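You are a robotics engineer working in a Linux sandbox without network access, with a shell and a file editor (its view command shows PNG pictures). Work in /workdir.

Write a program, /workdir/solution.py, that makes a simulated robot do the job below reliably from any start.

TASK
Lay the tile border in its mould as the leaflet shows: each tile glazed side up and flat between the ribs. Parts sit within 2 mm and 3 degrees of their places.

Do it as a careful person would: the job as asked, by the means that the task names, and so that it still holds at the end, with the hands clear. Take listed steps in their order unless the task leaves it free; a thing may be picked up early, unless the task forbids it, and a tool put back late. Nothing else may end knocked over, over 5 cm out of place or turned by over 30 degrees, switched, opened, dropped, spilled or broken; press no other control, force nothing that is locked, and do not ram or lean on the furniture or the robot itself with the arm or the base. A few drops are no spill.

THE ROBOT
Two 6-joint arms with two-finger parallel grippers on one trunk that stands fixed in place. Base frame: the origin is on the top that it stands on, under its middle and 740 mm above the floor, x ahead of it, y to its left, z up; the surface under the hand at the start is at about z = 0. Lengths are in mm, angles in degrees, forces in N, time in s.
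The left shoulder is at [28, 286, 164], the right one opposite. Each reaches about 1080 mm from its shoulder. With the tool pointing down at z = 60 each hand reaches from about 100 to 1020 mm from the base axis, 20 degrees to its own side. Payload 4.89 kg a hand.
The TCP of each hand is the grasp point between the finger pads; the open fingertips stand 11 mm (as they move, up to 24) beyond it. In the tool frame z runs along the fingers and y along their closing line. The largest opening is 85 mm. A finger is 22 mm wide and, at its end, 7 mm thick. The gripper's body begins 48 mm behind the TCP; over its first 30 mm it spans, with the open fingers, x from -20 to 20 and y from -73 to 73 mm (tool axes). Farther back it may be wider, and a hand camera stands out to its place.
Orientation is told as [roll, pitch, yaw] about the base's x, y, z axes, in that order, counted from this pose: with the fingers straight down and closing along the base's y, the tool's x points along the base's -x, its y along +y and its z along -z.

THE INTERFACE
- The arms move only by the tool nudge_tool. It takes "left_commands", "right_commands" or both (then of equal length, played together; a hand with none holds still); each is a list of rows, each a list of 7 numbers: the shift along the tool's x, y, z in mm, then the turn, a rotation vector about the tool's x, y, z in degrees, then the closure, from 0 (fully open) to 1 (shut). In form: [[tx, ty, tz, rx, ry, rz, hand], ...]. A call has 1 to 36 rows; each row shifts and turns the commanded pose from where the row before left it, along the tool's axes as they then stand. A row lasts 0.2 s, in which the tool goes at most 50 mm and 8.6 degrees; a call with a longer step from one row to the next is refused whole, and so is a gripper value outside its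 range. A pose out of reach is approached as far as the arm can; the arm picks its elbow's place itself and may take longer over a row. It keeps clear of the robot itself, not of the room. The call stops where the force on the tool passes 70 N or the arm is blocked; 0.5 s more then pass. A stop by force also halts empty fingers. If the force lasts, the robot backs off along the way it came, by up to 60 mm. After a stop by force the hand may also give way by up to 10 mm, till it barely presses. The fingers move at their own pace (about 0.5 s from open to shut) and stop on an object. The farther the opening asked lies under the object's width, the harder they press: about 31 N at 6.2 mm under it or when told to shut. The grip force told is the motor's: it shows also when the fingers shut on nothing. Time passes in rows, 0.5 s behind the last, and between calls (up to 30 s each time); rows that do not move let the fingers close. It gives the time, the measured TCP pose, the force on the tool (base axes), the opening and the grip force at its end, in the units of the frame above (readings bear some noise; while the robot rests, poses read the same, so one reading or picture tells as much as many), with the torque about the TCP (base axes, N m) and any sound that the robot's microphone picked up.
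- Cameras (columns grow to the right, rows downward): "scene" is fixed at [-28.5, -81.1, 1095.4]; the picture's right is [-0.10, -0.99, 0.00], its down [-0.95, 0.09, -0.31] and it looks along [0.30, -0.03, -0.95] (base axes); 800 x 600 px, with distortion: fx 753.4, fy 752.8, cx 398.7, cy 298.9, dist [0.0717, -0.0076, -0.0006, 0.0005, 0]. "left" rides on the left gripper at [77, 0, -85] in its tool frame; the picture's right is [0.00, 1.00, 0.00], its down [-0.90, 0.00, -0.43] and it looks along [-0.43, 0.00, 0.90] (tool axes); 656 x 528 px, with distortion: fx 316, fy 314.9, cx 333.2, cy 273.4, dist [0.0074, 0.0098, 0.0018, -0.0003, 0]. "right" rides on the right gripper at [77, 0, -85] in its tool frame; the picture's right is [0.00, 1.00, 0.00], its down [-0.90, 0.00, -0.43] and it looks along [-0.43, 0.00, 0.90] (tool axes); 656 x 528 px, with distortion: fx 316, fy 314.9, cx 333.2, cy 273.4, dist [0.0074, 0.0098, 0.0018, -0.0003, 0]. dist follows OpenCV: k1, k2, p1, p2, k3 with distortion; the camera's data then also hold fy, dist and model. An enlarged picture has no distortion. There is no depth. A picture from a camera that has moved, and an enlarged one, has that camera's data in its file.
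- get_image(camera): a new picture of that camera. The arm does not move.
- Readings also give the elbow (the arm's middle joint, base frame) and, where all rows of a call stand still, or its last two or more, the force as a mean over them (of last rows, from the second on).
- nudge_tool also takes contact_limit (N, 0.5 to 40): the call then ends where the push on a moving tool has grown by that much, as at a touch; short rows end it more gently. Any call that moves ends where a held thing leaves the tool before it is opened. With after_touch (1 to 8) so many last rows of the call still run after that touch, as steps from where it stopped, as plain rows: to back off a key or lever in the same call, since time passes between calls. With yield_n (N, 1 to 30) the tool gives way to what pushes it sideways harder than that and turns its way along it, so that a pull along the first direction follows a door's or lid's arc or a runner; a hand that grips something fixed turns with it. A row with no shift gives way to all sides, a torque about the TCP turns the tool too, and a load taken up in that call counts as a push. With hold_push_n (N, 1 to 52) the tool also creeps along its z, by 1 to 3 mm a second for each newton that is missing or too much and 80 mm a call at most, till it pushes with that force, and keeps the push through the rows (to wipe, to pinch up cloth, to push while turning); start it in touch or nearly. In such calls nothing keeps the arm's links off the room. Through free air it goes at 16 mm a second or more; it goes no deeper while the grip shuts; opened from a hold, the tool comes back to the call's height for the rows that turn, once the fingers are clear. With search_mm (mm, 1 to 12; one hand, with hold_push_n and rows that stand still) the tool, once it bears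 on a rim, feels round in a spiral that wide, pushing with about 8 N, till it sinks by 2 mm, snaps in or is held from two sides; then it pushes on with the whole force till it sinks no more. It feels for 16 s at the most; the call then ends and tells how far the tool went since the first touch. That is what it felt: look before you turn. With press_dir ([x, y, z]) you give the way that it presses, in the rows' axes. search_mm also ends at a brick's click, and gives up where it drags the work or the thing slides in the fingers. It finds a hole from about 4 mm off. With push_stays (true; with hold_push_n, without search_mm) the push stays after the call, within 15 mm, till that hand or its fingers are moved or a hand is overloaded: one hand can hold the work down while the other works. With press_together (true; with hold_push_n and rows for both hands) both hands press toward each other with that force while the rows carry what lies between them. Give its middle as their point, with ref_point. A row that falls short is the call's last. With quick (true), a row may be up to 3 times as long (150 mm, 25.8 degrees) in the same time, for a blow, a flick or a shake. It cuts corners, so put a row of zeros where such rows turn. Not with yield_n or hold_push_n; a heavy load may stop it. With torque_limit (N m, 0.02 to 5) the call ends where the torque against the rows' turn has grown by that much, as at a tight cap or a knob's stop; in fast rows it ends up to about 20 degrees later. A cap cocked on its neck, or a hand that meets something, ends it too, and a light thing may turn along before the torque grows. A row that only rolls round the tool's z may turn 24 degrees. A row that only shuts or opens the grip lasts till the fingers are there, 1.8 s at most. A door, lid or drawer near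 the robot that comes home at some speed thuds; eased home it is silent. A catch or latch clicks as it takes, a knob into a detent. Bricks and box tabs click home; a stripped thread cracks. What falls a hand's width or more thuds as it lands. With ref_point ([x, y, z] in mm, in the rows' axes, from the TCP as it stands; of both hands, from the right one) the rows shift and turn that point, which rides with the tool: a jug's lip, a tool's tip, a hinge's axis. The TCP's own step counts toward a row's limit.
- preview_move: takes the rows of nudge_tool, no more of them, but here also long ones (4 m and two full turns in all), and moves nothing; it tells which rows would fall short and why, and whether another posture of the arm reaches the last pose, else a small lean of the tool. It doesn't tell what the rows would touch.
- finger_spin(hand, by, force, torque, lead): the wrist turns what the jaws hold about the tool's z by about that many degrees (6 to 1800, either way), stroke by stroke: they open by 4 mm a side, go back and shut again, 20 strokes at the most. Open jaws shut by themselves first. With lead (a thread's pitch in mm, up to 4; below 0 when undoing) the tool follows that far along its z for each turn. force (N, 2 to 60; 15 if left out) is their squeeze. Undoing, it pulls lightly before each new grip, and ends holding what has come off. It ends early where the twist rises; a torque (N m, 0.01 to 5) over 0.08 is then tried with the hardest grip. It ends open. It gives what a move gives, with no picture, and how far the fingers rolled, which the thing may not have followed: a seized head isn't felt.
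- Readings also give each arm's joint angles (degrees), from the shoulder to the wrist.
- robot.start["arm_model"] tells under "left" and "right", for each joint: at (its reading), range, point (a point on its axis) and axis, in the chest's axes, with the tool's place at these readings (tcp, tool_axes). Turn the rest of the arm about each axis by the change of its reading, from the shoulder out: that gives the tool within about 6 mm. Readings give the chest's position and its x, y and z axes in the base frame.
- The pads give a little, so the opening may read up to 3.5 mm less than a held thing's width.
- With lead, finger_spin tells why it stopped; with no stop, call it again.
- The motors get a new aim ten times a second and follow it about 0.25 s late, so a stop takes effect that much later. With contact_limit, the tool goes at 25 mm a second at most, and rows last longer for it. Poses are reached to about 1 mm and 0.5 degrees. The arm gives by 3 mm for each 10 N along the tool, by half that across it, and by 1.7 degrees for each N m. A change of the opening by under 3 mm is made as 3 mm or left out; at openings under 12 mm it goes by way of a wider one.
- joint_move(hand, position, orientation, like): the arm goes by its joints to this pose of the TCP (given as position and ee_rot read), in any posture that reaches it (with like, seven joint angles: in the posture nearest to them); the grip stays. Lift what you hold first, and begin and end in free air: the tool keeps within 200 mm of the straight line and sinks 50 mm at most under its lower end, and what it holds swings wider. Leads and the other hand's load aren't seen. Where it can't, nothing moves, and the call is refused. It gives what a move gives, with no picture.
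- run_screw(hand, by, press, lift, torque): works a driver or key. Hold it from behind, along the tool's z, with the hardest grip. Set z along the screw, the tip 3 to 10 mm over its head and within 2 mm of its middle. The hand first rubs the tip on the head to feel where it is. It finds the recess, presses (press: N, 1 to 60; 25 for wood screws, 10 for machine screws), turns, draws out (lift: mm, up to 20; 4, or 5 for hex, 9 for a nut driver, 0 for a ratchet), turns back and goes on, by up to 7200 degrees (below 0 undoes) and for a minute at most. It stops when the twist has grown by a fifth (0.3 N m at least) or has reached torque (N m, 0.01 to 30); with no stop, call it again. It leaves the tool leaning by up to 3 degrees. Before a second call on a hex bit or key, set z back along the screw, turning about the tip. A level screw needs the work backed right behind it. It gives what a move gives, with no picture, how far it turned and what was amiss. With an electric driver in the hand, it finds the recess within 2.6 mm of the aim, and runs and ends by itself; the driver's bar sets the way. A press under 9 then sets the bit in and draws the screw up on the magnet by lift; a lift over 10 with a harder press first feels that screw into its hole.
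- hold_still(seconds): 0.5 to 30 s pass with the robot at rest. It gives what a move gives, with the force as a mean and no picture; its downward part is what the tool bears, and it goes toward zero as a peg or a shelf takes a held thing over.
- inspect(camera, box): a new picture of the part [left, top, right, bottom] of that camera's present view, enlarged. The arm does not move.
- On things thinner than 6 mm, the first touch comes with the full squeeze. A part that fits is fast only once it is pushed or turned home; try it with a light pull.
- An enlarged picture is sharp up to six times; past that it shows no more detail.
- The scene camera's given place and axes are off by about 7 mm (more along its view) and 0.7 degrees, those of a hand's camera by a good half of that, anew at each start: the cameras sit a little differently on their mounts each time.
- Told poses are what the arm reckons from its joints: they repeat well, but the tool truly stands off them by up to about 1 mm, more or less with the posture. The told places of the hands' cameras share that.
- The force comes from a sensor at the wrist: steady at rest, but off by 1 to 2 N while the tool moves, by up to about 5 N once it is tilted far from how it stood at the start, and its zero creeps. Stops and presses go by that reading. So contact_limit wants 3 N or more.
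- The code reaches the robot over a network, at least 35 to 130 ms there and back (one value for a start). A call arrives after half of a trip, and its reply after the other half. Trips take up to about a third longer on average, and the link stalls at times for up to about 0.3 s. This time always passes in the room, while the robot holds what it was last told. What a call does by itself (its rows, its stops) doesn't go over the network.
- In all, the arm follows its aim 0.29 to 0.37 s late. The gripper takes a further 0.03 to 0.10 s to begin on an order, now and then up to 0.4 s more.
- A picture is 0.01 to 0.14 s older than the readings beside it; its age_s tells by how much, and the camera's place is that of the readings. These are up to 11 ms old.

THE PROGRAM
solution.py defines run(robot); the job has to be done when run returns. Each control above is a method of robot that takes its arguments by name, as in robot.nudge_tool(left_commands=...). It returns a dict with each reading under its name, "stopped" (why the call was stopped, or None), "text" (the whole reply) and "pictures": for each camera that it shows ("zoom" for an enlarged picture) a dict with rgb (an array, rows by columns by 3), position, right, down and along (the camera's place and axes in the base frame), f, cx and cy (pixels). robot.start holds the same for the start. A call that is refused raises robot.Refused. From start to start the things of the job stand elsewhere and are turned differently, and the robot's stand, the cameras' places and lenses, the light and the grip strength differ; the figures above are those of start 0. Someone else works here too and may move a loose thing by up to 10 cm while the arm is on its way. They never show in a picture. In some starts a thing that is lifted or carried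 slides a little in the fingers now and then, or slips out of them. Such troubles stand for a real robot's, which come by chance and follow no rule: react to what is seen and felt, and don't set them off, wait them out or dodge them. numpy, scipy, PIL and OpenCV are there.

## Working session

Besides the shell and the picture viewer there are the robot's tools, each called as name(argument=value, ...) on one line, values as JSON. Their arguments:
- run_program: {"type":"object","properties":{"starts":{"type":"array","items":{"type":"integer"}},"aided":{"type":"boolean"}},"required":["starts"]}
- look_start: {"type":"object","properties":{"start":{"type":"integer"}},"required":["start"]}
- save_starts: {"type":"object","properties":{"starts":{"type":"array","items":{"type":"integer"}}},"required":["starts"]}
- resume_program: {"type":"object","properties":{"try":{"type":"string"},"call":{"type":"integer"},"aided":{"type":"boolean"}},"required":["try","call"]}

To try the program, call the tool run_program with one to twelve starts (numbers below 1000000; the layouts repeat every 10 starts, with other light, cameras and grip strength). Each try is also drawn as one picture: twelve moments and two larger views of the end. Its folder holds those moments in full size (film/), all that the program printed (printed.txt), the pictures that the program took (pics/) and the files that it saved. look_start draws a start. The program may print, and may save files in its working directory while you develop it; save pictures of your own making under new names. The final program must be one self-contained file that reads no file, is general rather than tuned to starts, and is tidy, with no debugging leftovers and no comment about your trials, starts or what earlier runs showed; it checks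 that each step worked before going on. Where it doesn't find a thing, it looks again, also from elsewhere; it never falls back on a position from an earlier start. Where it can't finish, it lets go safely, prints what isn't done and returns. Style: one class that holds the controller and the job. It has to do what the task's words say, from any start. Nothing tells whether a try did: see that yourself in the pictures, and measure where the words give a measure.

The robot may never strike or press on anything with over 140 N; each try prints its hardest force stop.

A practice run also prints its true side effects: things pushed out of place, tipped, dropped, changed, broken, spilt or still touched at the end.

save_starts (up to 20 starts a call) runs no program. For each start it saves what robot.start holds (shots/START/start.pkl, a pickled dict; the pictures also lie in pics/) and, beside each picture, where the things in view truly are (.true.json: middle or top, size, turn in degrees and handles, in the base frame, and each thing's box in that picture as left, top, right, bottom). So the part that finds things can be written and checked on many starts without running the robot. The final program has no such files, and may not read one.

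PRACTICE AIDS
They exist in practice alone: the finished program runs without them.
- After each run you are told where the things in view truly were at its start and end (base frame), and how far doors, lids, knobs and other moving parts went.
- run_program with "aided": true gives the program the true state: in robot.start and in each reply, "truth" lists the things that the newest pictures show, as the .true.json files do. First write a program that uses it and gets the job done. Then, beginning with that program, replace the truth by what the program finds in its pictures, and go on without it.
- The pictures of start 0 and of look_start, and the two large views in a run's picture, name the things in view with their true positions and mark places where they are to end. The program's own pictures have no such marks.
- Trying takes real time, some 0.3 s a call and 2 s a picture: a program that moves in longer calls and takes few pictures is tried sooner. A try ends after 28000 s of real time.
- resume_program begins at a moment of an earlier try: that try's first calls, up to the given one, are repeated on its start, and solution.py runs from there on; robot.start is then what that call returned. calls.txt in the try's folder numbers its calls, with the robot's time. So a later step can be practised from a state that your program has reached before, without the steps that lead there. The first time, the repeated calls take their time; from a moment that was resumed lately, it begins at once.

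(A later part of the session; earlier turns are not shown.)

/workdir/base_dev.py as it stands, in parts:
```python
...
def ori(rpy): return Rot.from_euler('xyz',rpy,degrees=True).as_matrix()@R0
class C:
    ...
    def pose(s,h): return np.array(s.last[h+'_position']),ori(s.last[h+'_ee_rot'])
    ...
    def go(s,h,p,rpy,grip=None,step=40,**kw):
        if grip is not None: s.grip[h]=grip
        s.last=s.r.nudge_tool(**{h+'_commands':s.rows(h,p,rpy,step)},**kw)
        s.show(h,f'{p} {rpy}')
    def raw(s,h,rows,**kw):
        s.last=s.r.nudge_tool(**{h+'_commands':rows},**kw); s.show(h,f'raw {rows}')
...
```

View /workdir/my/a.png

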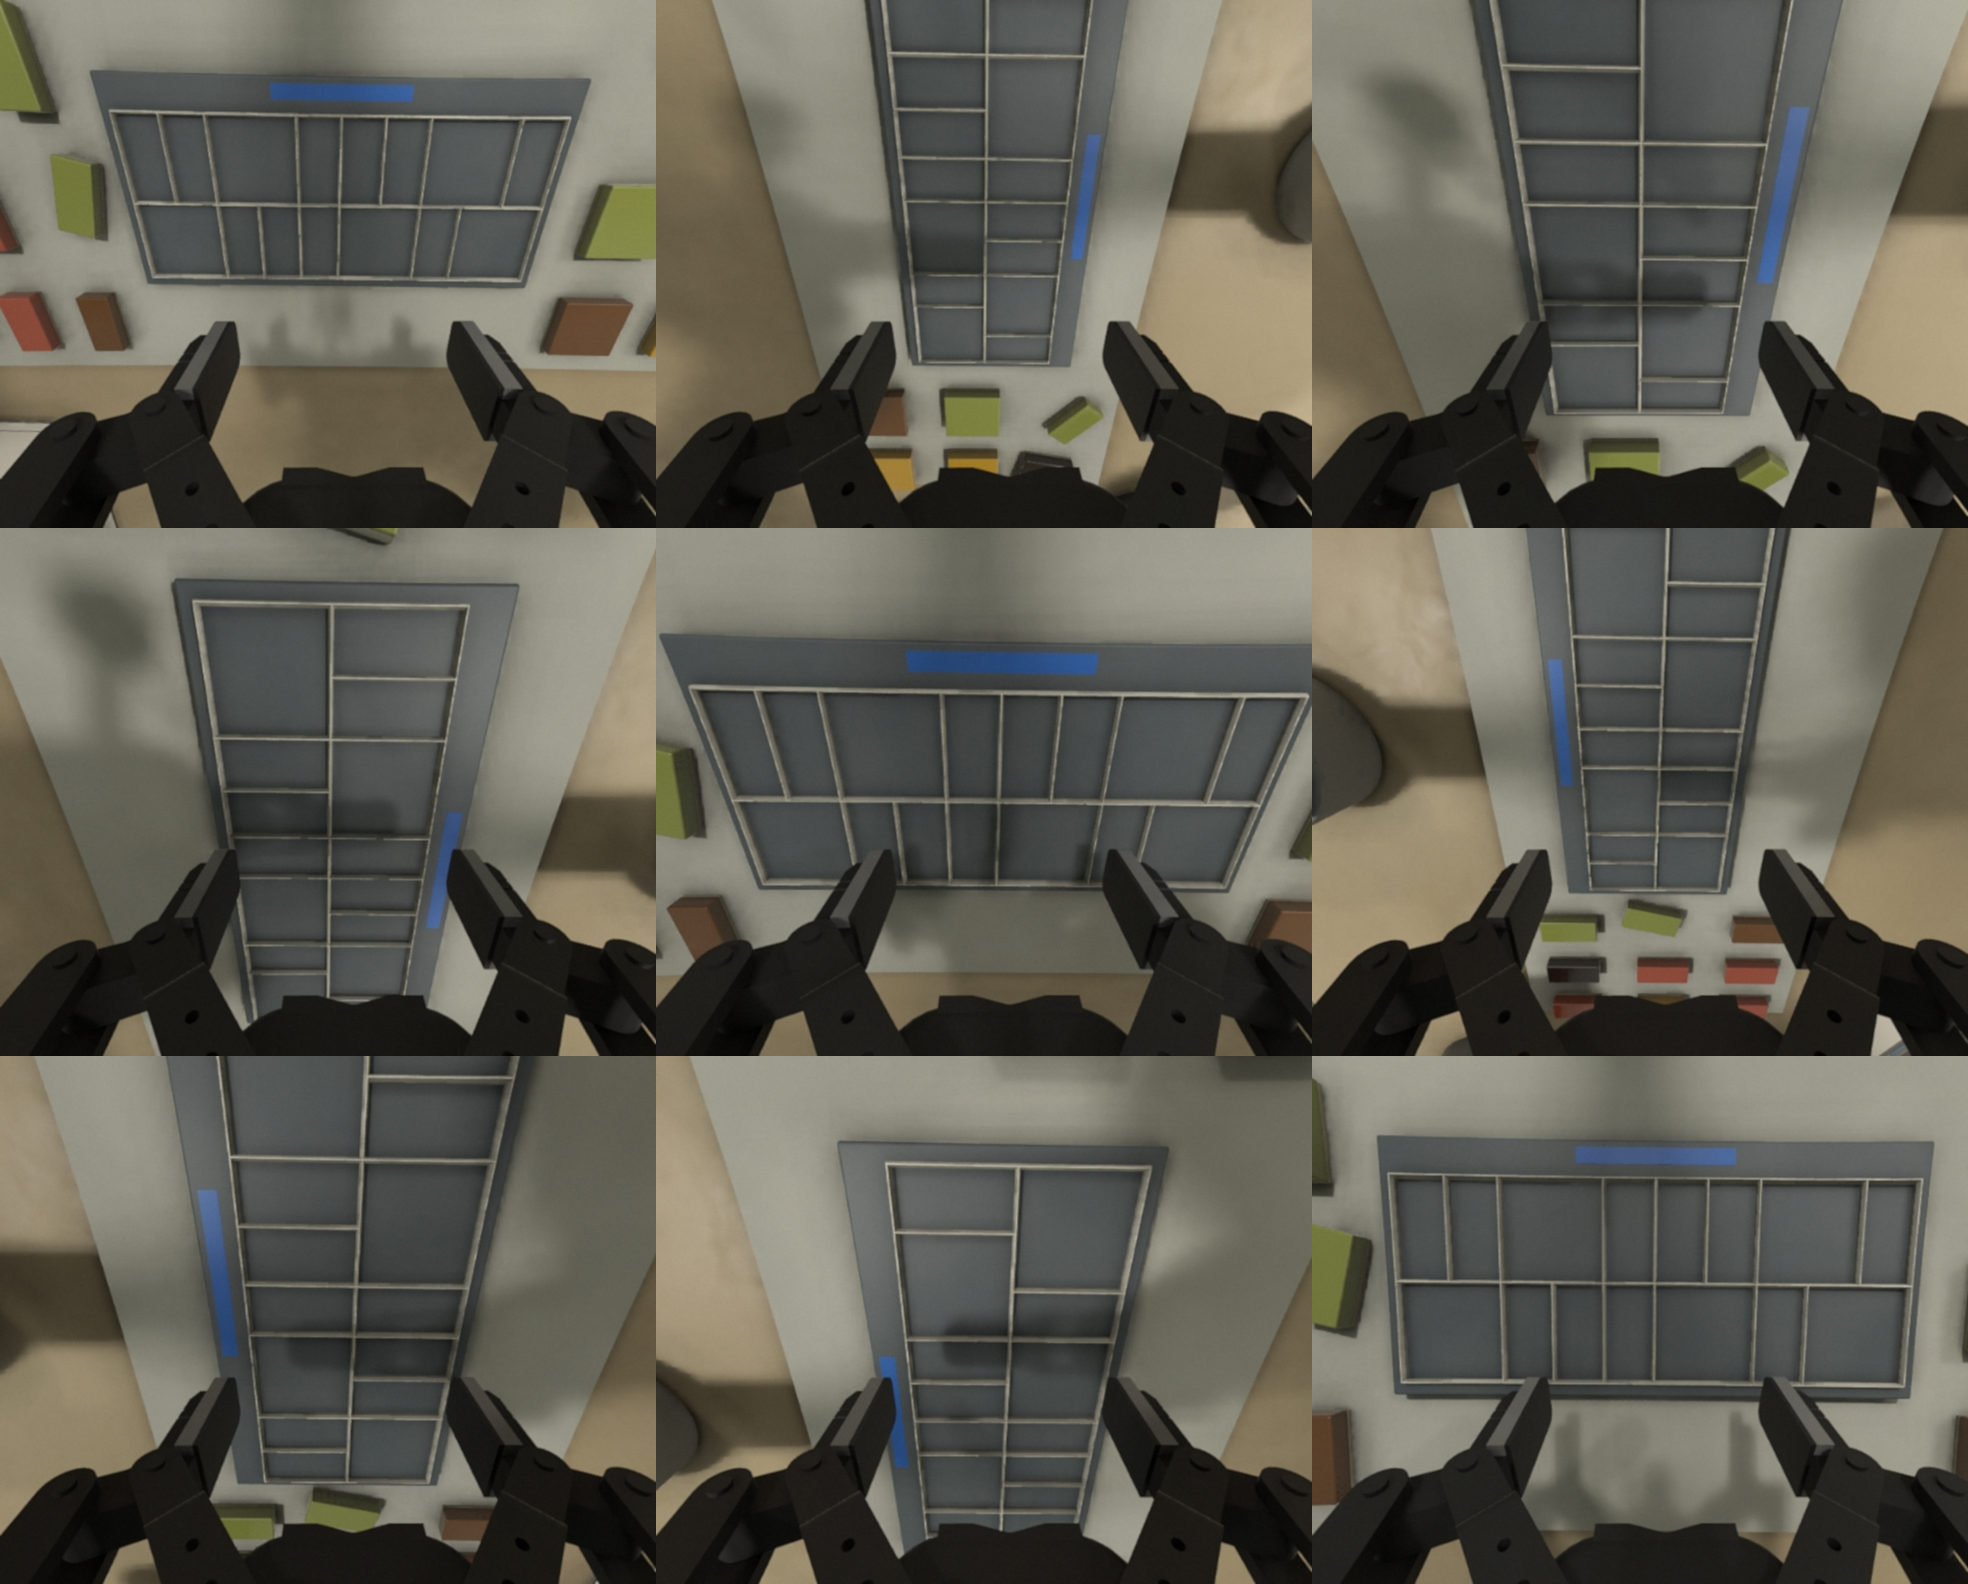

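View /workdir/my/b.png

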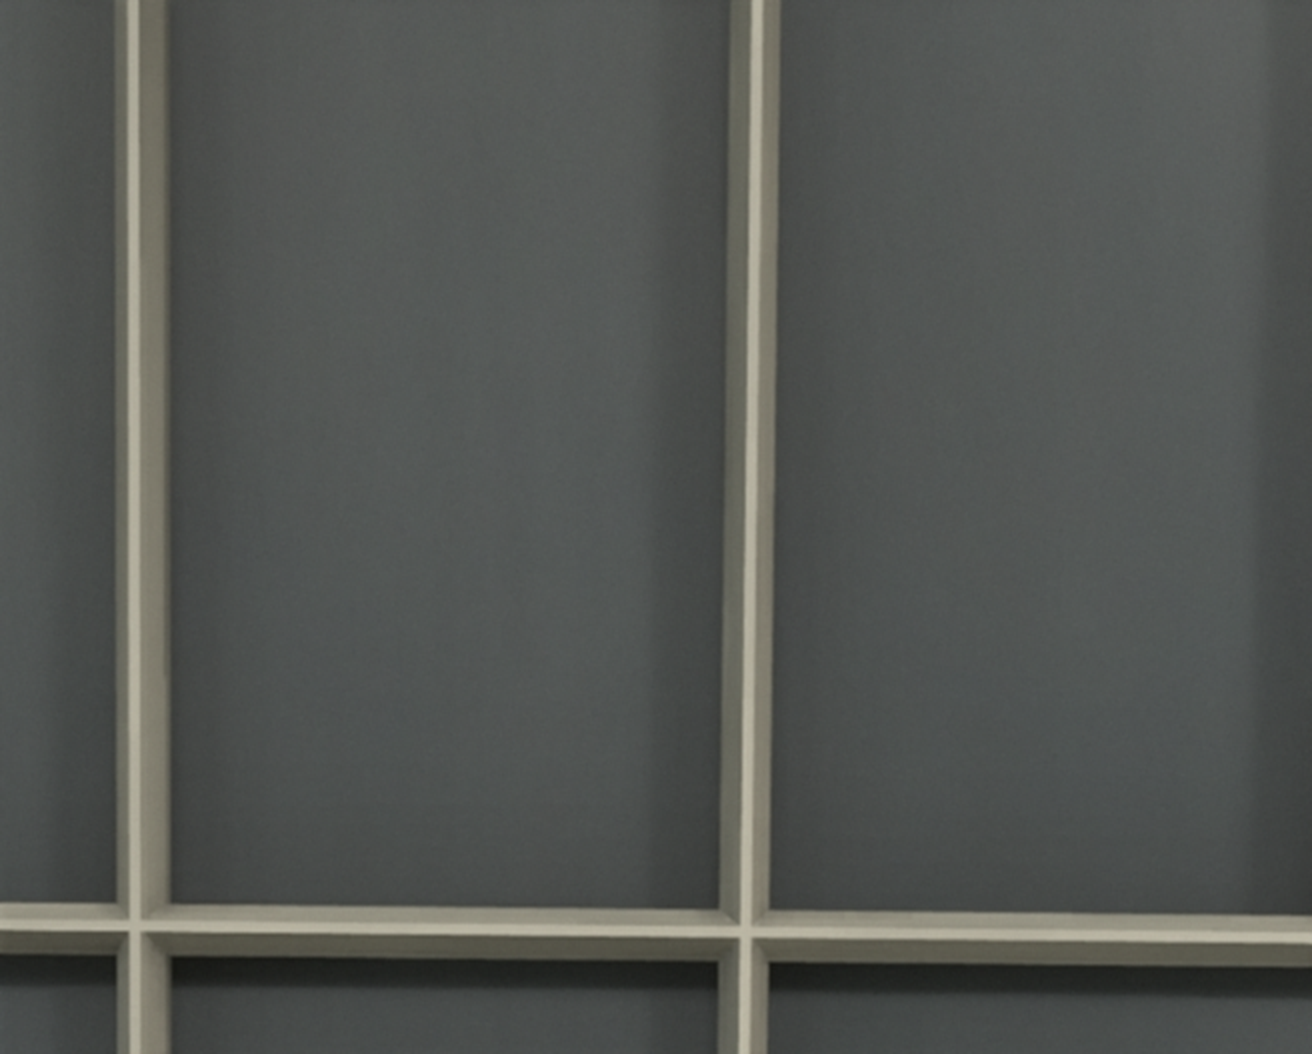

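```bash
cd /workdir; cat base_dev.py > solution.py; cat >> solution.py <<'EOF'
def run(robot):
    c=C(robot)
    c.go('right',[400,-330,330],[0,0,0])
    h='left'
    c.go(h,[330,250,150],[0,0,0])
    def prev(h,p,yaw):
        p0,Ra=c.pose(h); Rb=ori([0,0,yaw]); p=np.array(p,float)
        rv=Rot.from_matrix(Ra.T@Rb).as_rotvec(degrees=True)
        up=p+[0,0,60]
        rows=[[*(Ra.T@(up-p0)),*rv,0.25],[0,0,60,0,0,0,0.25]]
        t=robot.preview_move(**{h+'_commands':[[float(x) for x in r] for r in rows]})['text']
        print(h,p,yaw,t)
    for p in ([203,404,36],[179,312,36],[140,300,36],[165,215,36],[130,200,36],[280,420,36],[193,-313,36],[165,-270,36],[170,-165,36]):
        for yaw in (0,90,-90,170):
            prev(h,p,yaw)
    # small moves
    c.go(h,[260,100,70],[0,0,90])
    for i in range(3): c.raw(h,[[0,0,0,0,0,0,0]])
    for d in (0.3,0.3,0.3,0.3,-0.3,-0.3,-0.3,-0.3,1,-1): c.raw(h,[[d,0,0,0,0,0,0]])
    for d in (0.3,0.3,0.3,-0.3,-0.3,-0.3,1,-1): c.raw(h,[[0,d,0,0,0,0,0]])
    for d in (0.3,0.3,-0.3,-0.3): c.raw(h,[[0,0,0,0,0,d,0]])
    for i in range(3):
        c.raw(h,[[0,0,5,0,0,0,0]]*2)
        c.raw(h,[[0,0,-5,0,0,0,0]]*2)
    for i in range(2):
        c.raw(h,[[0,0,5,0,0,0,0]]*2,contact_limit=4)
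        c.raw(h,[[0,0,-5,0,0,0,0]]*2)
    for i in range(2):
        c.raw(h,[[40,40,0,0,0,0,0][:1]+[0,0,0,0,0,0]]*2)
        c.raw(h,[[-40,0,0,0,0,0,0]]*2)
    c.go(h,[330,250,150],[0,0,0])
    h='right'
    c.go(h,[330,-250,150],[0,0,0])
    for p in ([193,-313,36],[165,-270,36],[130,-270,36],[165,-160,36],[203,404,36],[179,312,36]):
        for yaw in (0,90,-90,170):
            prev(h,p,yaw)
EOF
```

```text
(no output)
```

run_program(starts=[0])

```text
start 0: the program ran to its end; ended at 59 s after 104 calls; force stops 0; side effects: none; picture: runs/004_start0/film.png
truly, at the start (base frame, mm): mosaic mould middle [243.0, 14.0, 16.0], turned -91.0 degrees; square yellow tile middle [348.0, 288.0, 15.0], turned -91.0 degrees; narrow red tile middle [256.0, -221.0, 15.0], turned -91.0 degrees; square green tile middle [262.0, 209.0, 15.0], turned -91.0 degrees; narrow brown tile middle [342.0, -167.0, 15.0], turned -91.0 degrees; narrow red tile middle [170.0, -275.0, 15.0], turned -91.0 degrees; narrow green tile middle [172.0, -165.0, 15.0], turned -91.0 degrees; square black tile middle [192.0, 297.0, 15.0], turned 167.0 degrees; narrow green tile middle [168.0, 219.0, 15.0], turned -41.0 degrees; square brown tile middle [347.0, 208.0, 15.0], turned -91.0 degrees; narrow red tile middle [340.0, -277.0, 15.0], turned -91.0 degrees; narrow black tile middle [171.0, -220.0, 15.0], turned -91.0 degrees; narrow green tile middle [245.0, -154.0, 15.0], turned 75.0 degrees; square yellow tile middle [263.0, 289.0, 15.0], turned -91.0 degrees; narrow red tile middle [341.0, -222.0, 15.0], turned -91.0 degrees; narrow yellow tile middle [255.0, -276.0, 15.0], turned -91.0 degrees
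truly, at the end (base frame, mm): mosaic mould middle [243.0, 14.0, 16.0], turned -91.0 degrees; square yellow tile middle [348.0, 288.0, 15.0], turned -91.0 degrees; narrow red tile middle [256.0, -221.0, 15.0], turned -91.0 degrees; square green tile middle [262.0, 209.0, 15.0], turned -91.0 degrees; narrow brown tile middle [342.0, -167.0, 15.0], turned -91.0 degrees; narrow red tile middle [170.0, -275.0, 15.0], turned -91.0 degrees; narrow green tile middle [172.0, -165.0, 15.0], turned -91.0 degrees; square black tile middle [192.0, 297.0, 15.0], turned 167.0 degrees; narrow green tile middle [168.0, 219.0, 15.0], turned -41.0 degrees; square brown tile middle [347.0, 208.0, 15.0], turned -91.0 degrees; narrow red tile middle [340.0, -277.0, 15.0], turned -91.0 degrees; narrow black tile middle [171.0, -220.0, 15.0], turned -91.0 degrees; narrow green tile middle [245.0, -154.0, 15.0], turned 75.0 degrees; square yellow tile middle [263.0, 289.0, 15.0], turned -91.0 degrees; narrow red tile middle [341.0, -222.0, 15.0], turned -91.0 degrees; narrow yellow tile middle [255.0, -276.0, 15.0], turned -91.0 degrees
 the arm would meet the robot's body; short by 62.0 mm and 27.0 degrees; no clear posture reaches the last pose from here; it does with the tool turned by [-30.0, 0.0, 0.0] degrees about the base axes)
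right [ 130. -270.   36.] -90 right hand would fall short: row 1, 2 (row 1: the arm would meet the robot's body; short by 72.0 mm and 31.0 degrees; no clear posture reaches the last pose from here; it does with the tool turned by [-11.0, -11.0, 0.0] degrees about the base axes)
right [ 130. -270.   36.] 170 right hand would fall short: row 1, 2 (row 1: the arm would meet the robot's body; short by 76.0 mm and 62.0 degrees; no clear posture reaches the last pose from here; it does with the tool turned by [-12.0, -9.0, 0.0] degrees about the base axes)
right [ 165. -160.   36.] 0 every row is in reach
right [ 165. -160.   36.] 90 every row is in reach
right [ 165. -160.   36.] -90 every row is in reach
right [ 165. -160.   36.] 170 every row is in reach
right [203. 404.  36.] 0 right hand would fall short: row 1, 2 (row 1: the arm would meet the other arm; short by 226.0 mm and 0.0 degrees; no clear posture reaches the last pose from here)
right [203. 404.  36.] 90 right hand would fall short: row 1, 2 (row 1: the arm would meet the other arm; short by 226.0 mm and 31.0 degrees; no clear posture reaches the last pose from here)
right [203. 404.  36.] -90 right hand would fall short: row 1, 2 (row 1: the arm would meet the other arm; short by 226.0 mm and 31.0 degrees; no clear posture reaches the last pose from here)
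right [203. 404.  36.] 170 right hand would fall short: row 1, 2 (row 1: the arm would meet the other arm; short by 226.0 mm and 57.0 degrees; no clear posture reaches the last pose from here)
right [179. 312.  36.] 0 right hand would fall short: row 1, 2 (row 1: the arm would meet the other arm; short by 130.0 mm and 0.0 degrees; no clear posture reaches the last pose from here)
right [179. 312.  36.] 90 right hand would fall short: row 1, 2 (row 1: the arm would meet the other arm; short by 130.0 mm and 20.0 degrees; no clear posture reaches the last pose from here)
right [179. 312.  36.] -90 right hand would fall short: row 1, 2 (row 1: the arm would meet the other arm; short by 130.0 mm and 20.0 degrees; no clear posture reaches the last pose from here)
right [179. 312.  36.] 170 right hand would fall short: row 1, 2 (row 1: the arm would meet the other arm; short by 130.0 mm and 38.0 degrees; no clear posture reaches the last pose from here)
```

```bash
cd /workdir; cut -c1-330 $(ls -d runs/*|tail -1)/printed.txt
```

```text
right [400, -330, 330] [0, 0, 0] -> [399.6, -330.2, 330.2] [0.3, -0.2, 0.0] F [-0.2, -0.1, 0.2] op 85.2 0.1 None 1.6
left [330, 250, 150] [0, 0, 0] -> [330.0, 249.9, 149.9] [-0.1, -0.1, 0.0] F [0.3, 0.2, 0.3] op 85.2 0.1 None 3.9
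left [203. 404.  36.] 0 left hand would fall short: row 1, 2 (row 1: the arm would meet the robot's body; short by 85.0 mm and 0.0 degrees; no clear posture reaches the last pose from here; it does with the tool turned by [0.0, 30.0, 0.0] degrees about the base axes)
left [203. 404.  36.] 90 left hand would fall short: row 1, 2 (row 1: the arm would meet the robot's body; short by 70.0 mm and 31.0 degrees; no clear posture reaches the last pose from here)
left [203. 404.  36.] -90 left hand would fall short: row 1, 2 (row 1: the arm would meet the robot's body; short by 85.0 mm and 37.0 degrees; no clear posture reaches the last pose from here)
left [203. 404.  36.] 170 left hand would fall short: row 1, 2 (row 1: the arm would meet the robot's body; short by 87.0 mm and 72.0 degrees; no clear posture reaches the last pose from here; it does with the tool turned by [30.0, -5.0, 0.0] degrees about the base axes)
left [179. 312.  36.] 0 left hand would fall short: row 1, 2 (row 1: the arm would meet the robot's body; short by 59.0 mm and 0.0 degrees; no clear posture reaches the last pose from here; it does with the tool turned by [21.0, 21.0, 0.0] degrees about the base axes)
left [179. 312.  36.] 90 left hand would fall short: row 1, 2 (row 1: the arm would meet the robot's body; short by 50.0 mm and 26.0 degrees; no clear posture reaches the last pose from here; it does with the tool turned by [21.0, 21.0, 0.0] degrees about the base axes)
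left [179. 312.  36.] -90 left hand would fall short: row 1, 2 (row 1: the arm would meet the robot's body; short by 53.0 mm and 28.0 degrees; no clear posture reaches the last pose from here; it does with the tool turned by [21.0, 21.0, 0.0] degrees about the base axes)
left [179. 312.  36.] 170 left hand would fall short: row 1, 2 (row 1: the arm would meet the robot's body; short by 53.0 mm and 53.0 degrees; no clear posture reaches the last pose from here; it does with the tool turned by [15.0, -3.0, 0.0] degrees about the base axes)
left [140. 300.  36.] 0 left hand would fall short: row 1, 2 (row 1: the arm would meet the robot's body; short by 85.0 mm and 0.0 degrees; no clear posture reaches the last pose from here)
left [140. 300.  36.] 90 left hand would fall short: row 1, 2 (row 1: the arm would meet the robot's body; short by 75.0 mm and 34.0 degrees; no clear posture reaches the last pose from here; it does with the tool turned by [21.0, 21.0, 0.0] degrees about the base axes)
left [140. 300.  36.] -90 left hand would fall short: row 1, 2 (row 1: the arm would meet the robot's body; short by 74.0 mm and 33.0 degrees; no clear posture reaches the last pose from here; it does with the tool turned by [21.0, 21.0, 0.0] degrees about the base axes)
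left [140. 300.  36.] 170 left hand would fall short: row 1, 2 (row 1: the arm would meet the robot's body; short by 85.0 mm and 71.0 degrees; no clear posture reaches the last pose from here; it does with the tool turned by [30.0, -5.0, 0.0] degrees about the base axes)
left [165. 215.  36.] 0 left hand would fall short: row 2 (row 2: the arm would meet the robot's body; short by 13.0 mm and 0.0 degrees; no clear posture reaches the last pose from here; it does with the tool turned by [0.0, 15.0, 0.0] degrees about the base axes)
left [165. 215.  36.] 90 left hand would fall short: row 2 (row 2: the arm would meet the robot's body; short by 13.0 mm and 0.0 degrees; no clear posture reaches the last pose from here; it does with the tool turned by [0.0, -15.0, 0.0] degrees about the base axes)
left [165. 215.  36.] -90 left hand would fall short: row 2 (row 2: the arm would meet the robot's body; short by 13.0 mm and 0.0 degrees; no clear posture reaches the last pose from here; it does with the tool turned by [0.0, 15.0, 0.0] degrees about the base axes)
left [165. 215.  36.] 170 left hand would fall short: row 1, 2 (row 1: joint 6 at its end (1 is at the shoulder); short by 20.0 mm and 18.0 degrees; no clear posture reaches the last pose from here; it does with the tool turned by [15.0, -3.0, 0.0] degrees about the base axes)
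left [130. 200.  36.] 0 left hand would fall short: row 2 (row 2: the arm would meet the robot's body; short by 11.0 mm and 0.0 degrees; no clear posture reaches the last pose from here; it does with the tool turned by [0.0, 15.0, 0.0] degrees about the base axes)
left [130. 200.  36.] 90 left hand would fall short: row 2 (row 2: the arm would meet the robot's body; short by 11.0 mm and 0.0 degrees; no clear posture reaches the last pose from here; it does with the tool turned by [-11.0, -11.0, 0.0] degrees about the base axes)
left [130. 200.  36.] -90 left hand would fall short: row 2 (row 2: the arm would meet the robot's body; short by 11.0 mm and 0.0 degrees; no clear posture reaches the last pose from here; it does with the tool turned by [0.0, 15.0, 0.0] degrees about the base axes)
left [130. 200.  36.] 170 left hand would fall short: row 1, 2 (row 1: joint 6 at its end (1 is at the shoulder); short by 31.0 mm and 25.0 degrees; no clear posture reaches the last pose from here; it does with the tool turned by [15.0, -3.0, 0.0] degrees about the base axes)
left [280. 420.  36.] 0 left hand would fall short: row 2 (row 2: the arm would meet the robot's body; short by 21.0 mm and 0.0 degrees; no clear posture reaches the last pose from here; it does with the tool turned by [-15.0, 0.0, 0.0] degrees about the base axes)
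left [280. 420.  36.] 90 left hand would fall short: row 2 (row 2: the arm would meet the robot's body; short by 21.0 mm and 0.0 degrees; no clear posture reaches the last pose from here; it does with the tool turned by [-15.0, 0.0, 0.0] degrees about the base axes)
left [280. 420.  36.] -90 left hand would fall short: row 2 (row 2: the arm would meet the robot's body; short by 21.0 mm and 0.0 degrees; no clear posture reaches the last pose from here; it does with the tool turned by [0.0, 15.0, 0.0] degrees about the base axes)
left [280. 420.  36.] 170 left hand would fall short: row 2 (row 2: the arm would meet the robot's body; short by 21.0 mm and 0.0 degrees; no clear posture reaches the last pose from here; it does with the tool turned by [9.0, -12.0, 0.0] degrees about the base axes)
left [ 193. -313.   36.] 0 left hand would fall short: row 1, 2 (row 1: the arm would meet the other arm; short by 108.0 mm and 0.0 degrees; no clear posture reaches the last pose from here)
left [ 193. -313.   36.] 90 left hand would fall short: row 1, 2 (row 1: the arm would meet the other arm; short by 86.0 mm and 14.0 degrees; no clear posture reaches the last pose from here; it does with the tool turned by [0.0, 30.0, 0.0] degrees about the base axes)
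left [ 193. -313.   36.] -90 left hand would fall short: row 1, 2 (row 1: the arm would meet the other arm; short by 111.0 mm and 17.0 degrees; no clear posture reaches the last pose from here; it does with the tool turned by [0.0, 30.0, 0.0] degrees about the base axes)
left [ 193. -313.   36.] 170 left hand would fall short: row 1, 2 (row 1: joint 6 at its end (1 is at the shoulder); short by 184.0 mm and 54.0 degrees; no clear posture reaches the last pose from here; it does with the tool turned by [3.0, 15.0, 0.0] degrees about the base axes)
left [ 165. -270.   36.] 0 left hand would fall short: row 1, 2 (row 1: the arm would meet the other arm; short by 86.0 mm and 0.0 degrees; no clear posture reaches the last pose from here)
left [ 165. -270.   36.] 90 left hand would fall short: row 1, 2 (row 1: the arm would meet the other arm; short by 86.0 mm and 14.0 degrees; no clear posture reaches the last pose from here)
left [ 165. -270.   36.] -90 left hand would fall short: row 1, 2 (row 1: the arm would meet the other arm; short by 92.0 mm and 15.0 degrees; no clear posture reaches the last pose from here)
left [ 165. -270.   36.] 170 left hand would fall short: row 1, 2 (row 1: joint 6 at its end (1 is at the shoulder); short by 173.0 mm and 54.0 degrees; no clear posture reaches the last pose from here)
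left [ 170. -165.   36.] 0 every row is in reach
left [ 170. -165.   36.] 90 left hand would fall short: row 2 (row 2: the arm would meet the other arm; short by 48.0 mm and 0.0 degrees; no clear posture reaches the last pose from here; it does with the tool turned by [-15.0, 0.0, 0.0] degrees about the base axes)
left [ 170. -165.   36.] -90 every row is in reach
left [ 170. -165.   36.] 170 left hand would fall short: row 1, 2 (row 1: joint 6 at its end (1 is at the shoulder); short by 132.0 mm and 50.0 degrees; another posture of the arm reaches the last pose)
left [260, 100, 70] [0, 0, 90] -> [260.1, 99.6, 70.0] [0.0, -0.2, 90.0] F [0.3, 0.4, 0.5] op 85.2 0.1 None 10.9
left raw [[0, 0, 0, 0, 0, 0, 0]] -> [260.2, 99.9, 69.4] [0.0, -0.2, 89.9] F [0.2, 0.7, 0.4] op 85.2 0.0 None 11.9
left raw [[0, 0, 0, 0, 0, 0, 0]] -> [260.2, 99.9, 69.5] [0.0, -0.2, 89.9] F [0.0, 0.6, 0.4] op 85.2 0.1 None 12.8
left raw [[0, 0, 0, 0, 0, 0, 0]] -> [260.2, 99.9, 69.5] [0.0, -0.2, 89.9] F [-0.1, 0.7, 0.4] op 85.2 0.1 None 13.9
left raw [[0.3, 0, 0, 0, 0, 0, 0]] -> [260.2, 99.9, 69.5] [0.0, -0.2, 89.9] F [0.0, 0.6, 0.4] op 85.2 0.1 None 14.9
left raw [[0.3, 0, 0, 0, 0, 0, 0]] -> [260.2, 99.9, 69.5] [0.0, -0.2, 89.9] F [0.0, 0.5, 0.5] op 85.2 0.0 None 15.8
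left raw [[0.3, 0, 0, 0, 0, 0, 0]] -> [260.0, 98.7, 69.3] [0.0, -0.2, 89.9] F [-0.2, 0.9, 0.4] op 85.2 0.1 None 16.8
left raw [[0.3, 0, 0, 0, 0, 0, 0]] -> [260.0, 98.7, 69.2] [0.0, -0.2, 89.9] F [-0.2, 0.8, 0.4] op 85.2 0.0 None 17.8
left raw [[-0.3, 0, 0, 0, 0, 0, 0]] -> [260.0, 98.7, 69.2] [0.0, -0.2, 89.9] F [-0.1, 0.6, 0.5] op 85.2 0.0 None 18.7
left raw [[-0.3, 0, 0, 0, 0, 0, 0]] -> [260.0, 98.7, 69.2] [0.0, -0.2, 89.9] F [-0.1, 0.7, 0.5] op 85.2 0.1 None 19.7
left raw [[-0.3, 0, 0, 0, 0, 0, 0]] -> [260.1, 99.9, 69.2] [0.0, -0.2, 89.9] F [-0.1, 0.4, 0.2] op 85.2 0.0 None 20.7
left raw [[-0.3, 0, 0, 0, 0, 0, 0]] -> [260.1, 99.9, 69.2] [0.0, -0.2, 89.9] F [-0.2, 0.2, 0.5] op 85.2 0.0 None 21.6
left raw [[1, 0, 0, 0, 0, 0, 0]] -> [259.9, 98.9, 69.2] [0.0, -0.2, 89.9] F [0.0, 0.4, 0.2] op 85.2 0.1 None 22.6
left raw [[-1, 0, 0, 0, 0, 0, 0]] -> [259.9, 99.8, 69.2] [0.0, -0.2, 89.9] F [0.1, 0.8, 0.7] op 85.2 0.1 None 23.6
left raw [[0, 0.3, 0, 0, 0, 0, 0]] -> [259.9, 99.8, 69.2] [0.0, -0.2, 89.9] F [0.2, 0.7, 0.4] op 85.2 0.0 None 24.5
left raw [[0, 0.3, 0, 0, 0, 0, 0]] -> [259.2, 100.0, 69.8] [0.0, -0.2, 89.9] F [0.1, 0.1, 0.5] op 85.2 0.0 None 25.5
left raw [[0, 0.3, 0, 0, 0, 0, 0]] -> [259.4, 100.0, 69.8] [0.0, -0.2, 89.9] F [0.1, 0.1, 0.7] op 85.2 0.0 None 26.5
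left raw [[0, -0.3, 0, 0, 0, 0, 0]] -> [259.4, 100.0, 69.8] [0.0, -0.2, 89.9] F [-0.1, 0.0, 0.6] op 85.2 0.0 None 27.4
left raw [[0, -0.3, 0, 0, 0, 0, 0]] -> [259.4, 100.0, 69.8] [0.0, -0.2, 89.9] F [0.1, -0.2, 0.5] op 85.2 0.0 None 28.4
left raw [[0, -0.3, 0, 0, 0, 0, 0]] -> [259.4, 100.0, 69.8] [0.0, -0.2, 89.9] F [0.1, 0.1, 0.6] op 85.2 0.0 None 29.4
left raw [[0, 1, 0, 0, 0, 0, 0]] -> [259.4, 100.0, 69.8] [0.0, -0.2, 89.9] F [0.0, 0.1, 0.5] op 85.2 0.0 None 30.4
left raw [[0, -1, 0, 0, 0, 0, 0]] -> [259.4, 100.0, 69.8] [0.0, -0.2, 89.9] F [0.0, 0.1, 0.7] op 85.2 0.0 None 31.3
left raw [[0, 0, 0, 0, 0, 0.3, 0]] -> [259.4, 100.0, 69.8] [0.0, -0.2, 89.9] F [0.2, -0.1, 0.6] op 85.2 0.0 None 32.4
left raw [[0, 0, 0, 0, 0, 0.3, 0]] -> [260.0, 99.8, 69.9] [0.0, -0.2, 89.4] F [0.2, 0.2, 0.2] op 85.2 0.1 None 33.3
left raw [[0, 0, 0, 0, 0, -0.3, 0]] -> [259.9, 99.8, 69.9] [0.0, -0.2, 89.4] F [0.0, 0.0, 0.2] op 85.2 0.1 None 34.3
left raw [[0, 0, 0, 0, 0, -0.3, 0]] -> [259.9, 99.9, 69.9] [0.0, -0.2, 89.9] F [0.4, 0.4, 0.7] op 85.2 0.0 None 35.2
left raw [[0, 0, 5, 0, 0, 0, 0], [0, 0, 5, 0, 0, 0, 0]] -> [259.9, 100.0, 60.0] [0.1, -0.2, 89.9] F [-0.2, 0.2, 0.6] op 85.2 0.1 None 36.4
left raw [[0, 0, -5, 0, 0, 0, 0], [0, 0, -5, 0, 0, 0, 0]] -> [259.8, 100.1, 69.7] [0.0, -0.2, 89.9] F [-0.7, 0.6, 0.2] op 85.2 0.0 None 37.6
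left raw [[0, 0, 5, 0, 0, 0, 0], [0, 0, 5, 0, 0, 0, 0]] -> [259.9, 99.8, 59.7] [0.1, -0.2, 89.9] F [0.1, 0.3, 1.3] op 85.2 0.0 None 38.8
left raw [[0, 0, -5, 0, 0, 0, 0], [0, 0, -5, 0, 0, 0, 0]] -> [260.0, 99.9, 69.4] [0.0, -0.2, 89.9] F [0.0, 0.2, 0.0] op 85.2 0.0 None 39.9
left raw [[0, 0, 5, 0, 0, 0, 0], [0, 0, 5, 0, 0, 0, 0]] -> [260.1, 99.9, 59.9] [0.1, -0.2, 89.9] F [-0.2, -0.1, 0.7] op 85.2 0.0 None 41.2
left raw [[0, 0, -5, 0, 0, 0, 0], [0, 0, -5, 0, 0, 0, 0]] -> [259.9, 100.2, 69.3] [0.0, -0.2, 89.9] F [-0.2, 0.3, -0.2] op 85.2 0.1 None 42.4
left raw [[0, 0, 5, 0, 0, 0, 0], [0, 0, 5, 0, 0, 0, 0]] -> [260.4, 99.7, 59.9] [0.1, -0.2, 89.9] F [0.0, 0.1, 0.9] op 85.2 0.1 None 43.5
left raw [[0, 0, -5, 0, 0, 0, 0], [0, 0, -5, 0, 0, 0, 0]] -> [259.7, 99.9, 69.7] [0.0, -0.2, 89.9] F [-0.6, 0.4, 0.1] op 85.2 0.1 None 44.7
left raw [[0, 0, 5, 0, 0, 0, 0], [0, 0, 5, 0, 0, 0, 0]] -> [260.1, 100.1, 59.6] [0.1, -0.2, 89.9] F [0.0, 0.1, 0.4] op 85.2 0.1 None 45.9
left raw [[0, 0, -5, 0, 0, 0, 0], [0, 0, -5, 0, 0, 0, 0]] -> [259.9, 100.0, 69.6] [0.0, -0.2, 89.9] F [0.0, 0.6, 0.2] op 85.2 0.1 None 47.0
left raw [[40, 0, 0, 0, 0, 0, 0], [40, 0, 0, 0, 0, 0, 0]] -> [259.9, 19.4, 69.8] [0.0, -0.4, 89.9] F [-0.5, 0.5, 0.3] op 85.2 0.0 None 48.2
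left raw [[-40, 0, 0, 0, 0, 0, 0], [-40, 0, 0, 0, 0, 0, 0]] -> [259.7, 100.2, 69.6] [0.1, 0.0, 89.9] F [-0.7, 0.0, 0.2] op 85.2 0.1 None 49.4
left raw [[40, 0, 0, 0, 0, 0, 0], [40, 0, 0, 0, 0, 0, 0]] -> [259.8, 19.9, 70.1] [0.0, -0.4, 89.9] F [-0.5, 0.1, 0.1] op 85.2 0.0 None 50.5
left raw [[-40, 0, 0, 0, 0, 0, 0], [-40, 0, 0, 0, 0, 0, 0]] -> [259.9, 99.9, 69.9] [0.1, 0.0, 89.9] F [0.1, 0.1, 0.1] op 85.2 0.2 None 51.7
left [330, 250, 150] [0, 0, 0] -> [329.3, 250.1, 150.5] [0.0, -0.2, 0.3] F [-0.2, -0.1, 0.5] op 85.2 0.0 None 54.9
right [330, -250, 150] [0, 0, 0] -> [330.4, -250.6, 149.6] [0.0, 0.0, 0.0] F [0.4, -0.4, 0.4] op 85.2 0.0 None 56.9
right [ 193. -313.   36.] 0 right hand would fall short: row 1, 2 (row 1: the arm would meet the robot's body; short by 49.0 mm and 0.0 degrees; no clear posture reaches the last pose from here; it does with the tool turned by [-30.0, 0.0, 0.0] degrees about the base axes)
right [ 193. -313.   36.] 90 right hand would fall short: row 1, 2 (row 1: the arm would meet the robot's body; short by 43.0 mm and 24.0 degrees; no clear posture reaches the last pose from here; it does with the tool turned by [-11.0, -11.0, 0.0] degrees about the base axes)
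right [ 193. -313.   36.] -90 right hand would fall short: row 1, 2 (row 1: the arm would meet the robot's body; short by 39.0 mm and 22.0 degrees; no clear posture reaches the last pose from here; it does with the tool turned by [-11.0, -11.0, 0.0] degrees about the base axes)
right [ 193. -313.   36.] 170 right hand would fall short: row 1, 2 (row 1: the arm would meet the robot's body; short by 25.0 mm and 26.0 degrees; no clear posture reaches the last pose from here; it does with the tool turned by [-12.0, -9.0, 0.0] degrees about the base axes)
right [ 165. -270.   36.] 0 right hand would fall short: row 1, 2 (row 1: the arm would meet the robot's body; short by 49.0 mm and 0.0 degrees; no clear posture reaches the last pose from here; it does with the tool turned by [-15.0, 0.0, 0.0] degrees about the base axes)
right [ 165. -270.   36.] 90 right hand would fall short: row 1, 2 (row 1: the arm would meet the robot's body; short by 36.0 mm and 18.0 degrees; no clear posture reaches the last pose from here; it does with the tool turned by [-11.0, -11.0, 0.0] degrees about the base axes)
right [ 165. -270.   36.] -90 right hand would fall short: row 1, 2 (row 1: the arm would meet the robot's body; short by 42.0 mm and 21.0 degrees; no clear posture reaches the last pose from here; it does with the tool turned by [-11.0, -11.0, 0.0] degrees about the base axes)
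right [ 165. -270.   36.] 170 right hand would fall short: row 1, 2 (row 1: the arm would meet the robot's body; short by 16.0 mm and 15.0 degrees; no clear posture reaches the last pose from here; it does with the tool turned by [-12.0, -9.0, 0.0] degrees about the base axes)
right [ 130. -270.   36.] 0 right hand would fall short: row 1, 2 (row 1: the arm would meet the robot's body; short by 79.0 mm and 0.0 degrees; no clear posture reaches the last pose from here; it does with the tool turned by [-30.0, 0.0, 0.0] degrees about the base axes)
right [ 130. -270.   36.] 90 right hand would fall short: row 1, 2 (row 1: the arm would meet the robot's body; short by 62.0 mm and 27.0 degrees; no clear posture reaches the last pose from here; it does with the tool turned by [-30.0, 0.0, 0.0] degrees about the base axes)
right [ 130. -270.   36.] -90 right hand would fall short: row 1, 2 (row 1: the arm would meet the robot's body; short by 72.0 mm and 31.0 degrees; no clear posture reaches the last pose from here; it does with the tool turned by [-11.0, -11.0, 0.0] degrees about the base axes)
right [ 130. -270.   36.] 170 right hand would fall short: row 1, 2 (row 1: the arm would meet the robot's body; short by 76.0 mm and 62.0 degrees; no clear posture reaches the last pose from here; it does with the tool turned by [-12.0, -9.0, 0.0] degrees about the base axes)
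right [ 165. -160.   36.] 0 every row is in reach
right [ 165. -160.   36.] 90 every row is in reach
right [ 165. -160.   36.] -90 every row is in reach
right [ 165. -160.   36.] 170 every row is in reach
right [203. 404.  36.] 0 right hand would fall short: row 1, 2 (row 1: the arm would meet the other arm; short by 226.0 mm and 0.0 degrees; no clear posture reaches the last pose from here)
right [203. 404.  36.] 90 right hand would fall short: row 1, 2 (row 1: the arm would meet the other arm; short by 226.0 mm and 31.0 degrees; no clear posture reaches the last pose from here)
right [203. 404.  36.] -90 right hand would fall short: row 1, 2 (row 1: the arm would meet the other arm; short by 226.0 mm and 31.0 degrees; no clear posture reaches the last pose from here)
right [203. 404.  36.] 170 right hand would fall short: row 1, 2 (row 1: the arm would meet the other arm; short by 226.0 mm and 57.0 degrees; no clear posture reaches the last pose from here)
right [179. 312.  36.] 0 right hand would fall short: row 1, 2 (row 1: the arm would meet the other arm; short by 130.0 mm and 0.0 degrees; no clear posture reaches the last pose from here)
right [179. 312.  36.] 90 right hand would fall short: row 1, 2 (row 1: the arm would meet the other arm; short by 130.0 mm and 20.0 degrees; no clear posture reaches the last pose from here)
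right [179. 312.  36.] -90 right hand would fall short: row 1, 2 (row 1: the arm would meet the other arm; short by 130.0 mm and 20.0 degrees; no clear posture reaches the last pose from here)
right [179. 312.  36.] 170 right hand would fall short: row 1, 2 (row 1: the arm would meet the other arm; short by 130.0 mm and 38.0 degrees; no clear posture reaches the last pose from here)
```

```bash
cd /workdir; cat > geo.py <<'EOF'
import numpy as np, cv2, pickle
from scipy.spatial.transform import Rotation as Rot
from scipy.optimize import least_squares
from scipy.ndimage import map_coordinates, gaussian_filter1d
def cam(q,corr):
    R=np.stack([q['right'],q['down'],q['along']],1); U,_,V=np.linalg.svd(R); R=U@V
    return R@Rot.from_rotvec(corr[3:6],degrees=True).as_matrix(), q['position']+R@corr[:3]
def proj(q,corr,P):
    R,p=cam(q,corr); c=(P-p)@R; x=c[...,0]/c[...,2]; y=c[...,1]/c[...,2]
    if 'dist' in q:
        k1,k2,p1,p2,k3=q['dist']; r=x*x+y*y; s=1+k1*r+k2*r*r
        x,y=x*s+2*p1*x*y+p2*(r+2*x*x),y*s+p1*(r+2*y*y)+2*p2*x*y
    return np.stack([q['f']*x+q['cx'],q.get('fy',q['f'])*y+q['cy']],-1)
FAR=[0,2,3,5,6,7,8,10]; NEAR=[0,1,3,4,5,6,8,9,10]
def ribs(pitch,rp):
    P=[];T=[]
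    for k,B in ((1,FAR),(-1,NEAR)):
        for b in B:
            for t in np.linspace(6,46,8): P.append([(b-5)*pitch,k*t]);T.append([0,1])
    for v in (-1,0,1):
        for u in range(10):
            for t in (0.25,0.42,0.58,0.75): P.append([(u-5+t)*pitch,v*rp]);T.append([1,0])
    return np.array(P),np.array(T,float)
def world(m,P,z):
    a=np.radians(m[3]); c,s=np.cos(a),np.sin(a)
    return np.stack([m[0]+c*P[:,0]-s*P[:,1],m[1]+s*P[:,0]+c*P[:,1],m[2]+z+0*P[:,0]],1)
def sil(q,corr,m,g):
    pitch,rp,wb,wt,h=g[:5]
    P,T=ribs(pitch,rp); N=T[:,::-1]*[1,-1]
    c=proj(q,corr,world(m,P,h/2)); t=proj(q,corr,world(m,P+T,h/2))-c; t/=np.linalg.norm(t,axis=1)[:,None]; n=t[:,::-1]*[1,-1]
    V=np.stack([proj(q,corr,world(m,P+N*a,z)) for a,z in ((wb,0),(-wb,0),(wt,h),(-wt,h))])
    d=((V-c)*n).sum(-1); i=np.arange(len(P))
    return V[d.argmin(0),i],V[d.argmax(0),i],n,t
def prof(img,c,n,t,s):
    out=0
    for k in (-2,-1,0,1,2):
        p=c[:,None]+n[:,None]*s[None,:,None]+t[:,None]*k*1.5
        out=out+map_coordinates(img,[p[...,1],p[...,0]],order=1,mode='nearest')
    return out/5
def visible(q,p):
    # rough finger mask in normalised coords
    x=(p[:,0]-q['cx'])/q['f']; y=(p[:,1]-q['cy'])/q['f']
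    return (p[:,0]>8)&(p[:,0]<648)&(p[:,1]>8)&(p[:,1]<519)&((y<0.12)|((abs(x-0.03)<0.28)&(y<0.55)))
def measure(q,corr,m,g,rng):
    img=q['rgb'].astype(float).mean(2)
    a,b,n,t=sil(q,corr,m,g); s=np.arange(-rng-3,rng+3.01,0.25)
    da=gaussian_filter1d(prof(img,a,n,t,s),3,axis=1,order=1); db=-gaussian_filter1d(prof(img,b,n,t,s),3,axis=1,order=1)
    sc=np.minimum(da,db)+0.5*(da+db); sc[:,:12]=0; sc[:,-12:]=0
    k=sc.argmax(1); i=np.arange(len(k))
    if rng<4:
        da[:,:12]=0;db[:,:12]=0;da[:,-12:]=0;db[:,-12:]=0
        ka,kb=da.argmax(1),db.argmax(1)
    else: ka=kb=k
    ok=visible(q,a)&(np.minimum(da[i,ka],db[i,kb])>1)
    return a+n*s[ka][:,None],b+n*s[kb][:,None],n,ok
if __name__=='__main__':
    L=pickle.load(open('runs/003_start0/log.pkl','rb'))
    g=np.array([26,52,1.1,0.25,3.]); m=np.array([249,14,20,-91.]); corr=np.zeros(6)
    def res(q,corr,m,g,M):
        a,b,n,t=sil(q,corr,m,g); return np.r_[((a-M[0])*M[2]).sum(1)[M[3]],((b-M[1])*M[2]).sum(1)[M[3]]]*130/q['f']
    for it,rng in enumerate((25,12,6,5,3,2)):
        Q=[q for q in L if it>1 or q['name']=='full']
        Ms=[measure(q,corr,m,g,rng if rng<4 else rng*q['f']/316) for q in Q]
        def f(x):
            gg=x[10:15] if it>3 else g
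            return np.concatenate([res(q,x[:6],x[6:10],gg,M) for q,M in zip(Q,Ms)]+[(x[10:15]-g)*0.01])
        r=least_squares(f,np.r_[corr,m,g],loss='soft_l1',f_scale=0.3); corr,m,g=r.x[:6],r.x[6:10],r.x[10:15]
        print(it,corr.round(2),m.round(2),g.round(3),np.sqrt(np.mean(r.fun**2)).round(3))
    for q,M in zip(Q,Ms):
        r=least_squares(lambda x:res(q,corr,x,g,M),m,loss='soft_l1',f_scale=0.2)
        print(q['name'],q['tcp'],q['rot'][2],M[3].sum(),(r.x-m).round(2),np.median(abs(r.fun)).round(3))
    pickle.dump((corr,m,g),open('my/cal0.pkl','wb'))
    # per view free pose, common geometry
    def f(x): return np.concatenate([res(q,corr,x[5+4*i:9+4*i],np.r_[26,x[1:5]],M) for i,(q,M) in enumerate(zip(Q,Ms)) if q['name']!='full']+[(x[5:]-np.tile(m,len(Q)))*0.01,[x[0]-26]])
    r=least_squares(f,np.r_[g,np.tile(m,len(Q))],loss='soft_l1',f_scale=0.1); print(r.x[:5],r.x[5:].reshape(-1,4).round(2))
EOF
time python3 geo.py
```

```text
0 [-5.02  2.17 -8.8   0.24  0.4  -0.06] [249.59  14.95  21.2  -90.62] [26.   52.    1.1   0.25  3.  ] 1.306
1 [-4.88  2.07 -9.04  0.16  0.37 -0.07] [249.56  14.97  21.46 -90.63] [26.   52.    1.1   0.25  3.  ] 0.188
2 [-4.95  2.13 -8.79  0.23  0.38 -0.08] [249.67  14.93  21.02 -90.62] [26.   52.    1.1   0.25  3.  ] 0.18
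3 [-4.97  2.12 -8.78  0.22  0.38 -0.08] [249.67  14.93  21.01 -90.61] [26.   52.    1.1   0.25  3.  ] 0.18
4 [-5.03  2.35 -8.49  0.32  0.4  -0.06] [249.55  14.97  20.71 -90.63] [25.999 51.911  0.792  0.694  2.153] 0.295
5 [-5.08  2.4  -8.53  0.32  0.42 -0.06] [249.51  14.99  20.73 -90.62] [25.995 51.948  0.716  0.69   2.239] 0.255
full [280.4, 14.6, 130.5] 0.0 256 [-0.06 -0.03  0.09  0.03] 0.1
zoom [280.4, 14.6, 130.5] 0.0 183 [ 0.1   0.15 -0.43  0.01] 0.116
full [242.7, 49.1, 130.2] 90.0 217 [ 0.12 -0.07  0.3   0.01] 0.124
zoom [242.7, 49.1, 130.2] 90.0 158 [ 0.07  0.26 -0.68  0.02] 0.174
full [243.3, 59.9, 70.3] 90.0 174 [ 0.09  0.08 -0.24  0.02] 0.187
zoom [243.3, 59.9, 70.3] 90.0 94 [-0.1  -0.11 -0.51  0.02] 0.094
full [242.3, -20.0, 69.2] 90.0 190 [ 0.12 -0.03  0.13 -0.  ] 0.209
zoom [242.3, -20.0, 69.2] 90.0 85 [ 0.11 -0.19 -0.36 -0.06] 0.083
full [260.4, 13.7, 71.2] 0.0 203 [ 0.07  0.01  0.01 -0.01] 0.144
zoom [260.4, 13.7, 71.2] 0.0 107 [ 0.14  0.16 -0.61  0.03] 0.132
full [243.1, -19.7, 129.8] -89.9 218 [-0.21 -0.05 -0.01 -0.01] 0.121
zoom [243.1, -19.7, 129.8] -89.9 166 [-0.07 -0.04 -0.13 -0.01] 0.083
full [242.7, -20.0, 70.2] -89.9 189 [-0.05 -0.03  0.28 -0.03] 0.184
zoom [242.7, -20.0, 70.2] -89.9 108 [0.05 0.11 0.24 0.01] 0.104
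full [243.4, 60.3, 69.5] -89.9 179 [-0.05 -0.06  0.15 -0.02] 0.141
zoom [243.4, 60.3, 69.5] -89.9 101 [0.08 0.09 0.16 0.02] 0.116
full [299.8, 13.7, 69.9] -0.2 226 [0.01 0.05 0.02 0.  ] 0.118
zoom [299.8, 13.7, 69.9] -0.2 125 [ 0.01  0.08 -0.58  0.02] 0.132
z6 [299.8, 13.7, 69.9] -0.2 14 [ 0.21  0.21  1.57 -0.01] 0.116
[26.         52.07209233  0.68949892  0.64968702  2.56552092] [[249.51  14.99  20.73 -90.62]
 [249.69  15.12  19.95 -90.61]
 [249.51  14.99  20.73 -90.62]
 [249.59  15.28  19.51 -90.62]
 [249.51  14.99  20.73 -90.62]
 [249.39  14.89  19.98 -90.61]
 [249.51  14.99  20.73 -90.62]
 [249.56  14.82  20.16 -90.66]
 [249.51  14.99  20.73 -90.62]
 [249.78  15.15  19.91 -90.59]
 [249.51  14.99  20.73 -90.62]
 [249.42  14.93  20.36 -90.63]
 [249.51  14.99  20.73 -90.62]
 [249.52  15.07  20.76 -90.62]
 [249.51  14.99  20.73 -90.62]
 [249.54  15.04  20.67 -90.61]
 [249.51  14.99  20.73 -90.62]
 [249.48  15.06  19.93 -90.6 ]
 [249.73  15.22  22.36 -90.63]]
real	0m12.601s
user	0m15.763s
sys	0m0.254s
```

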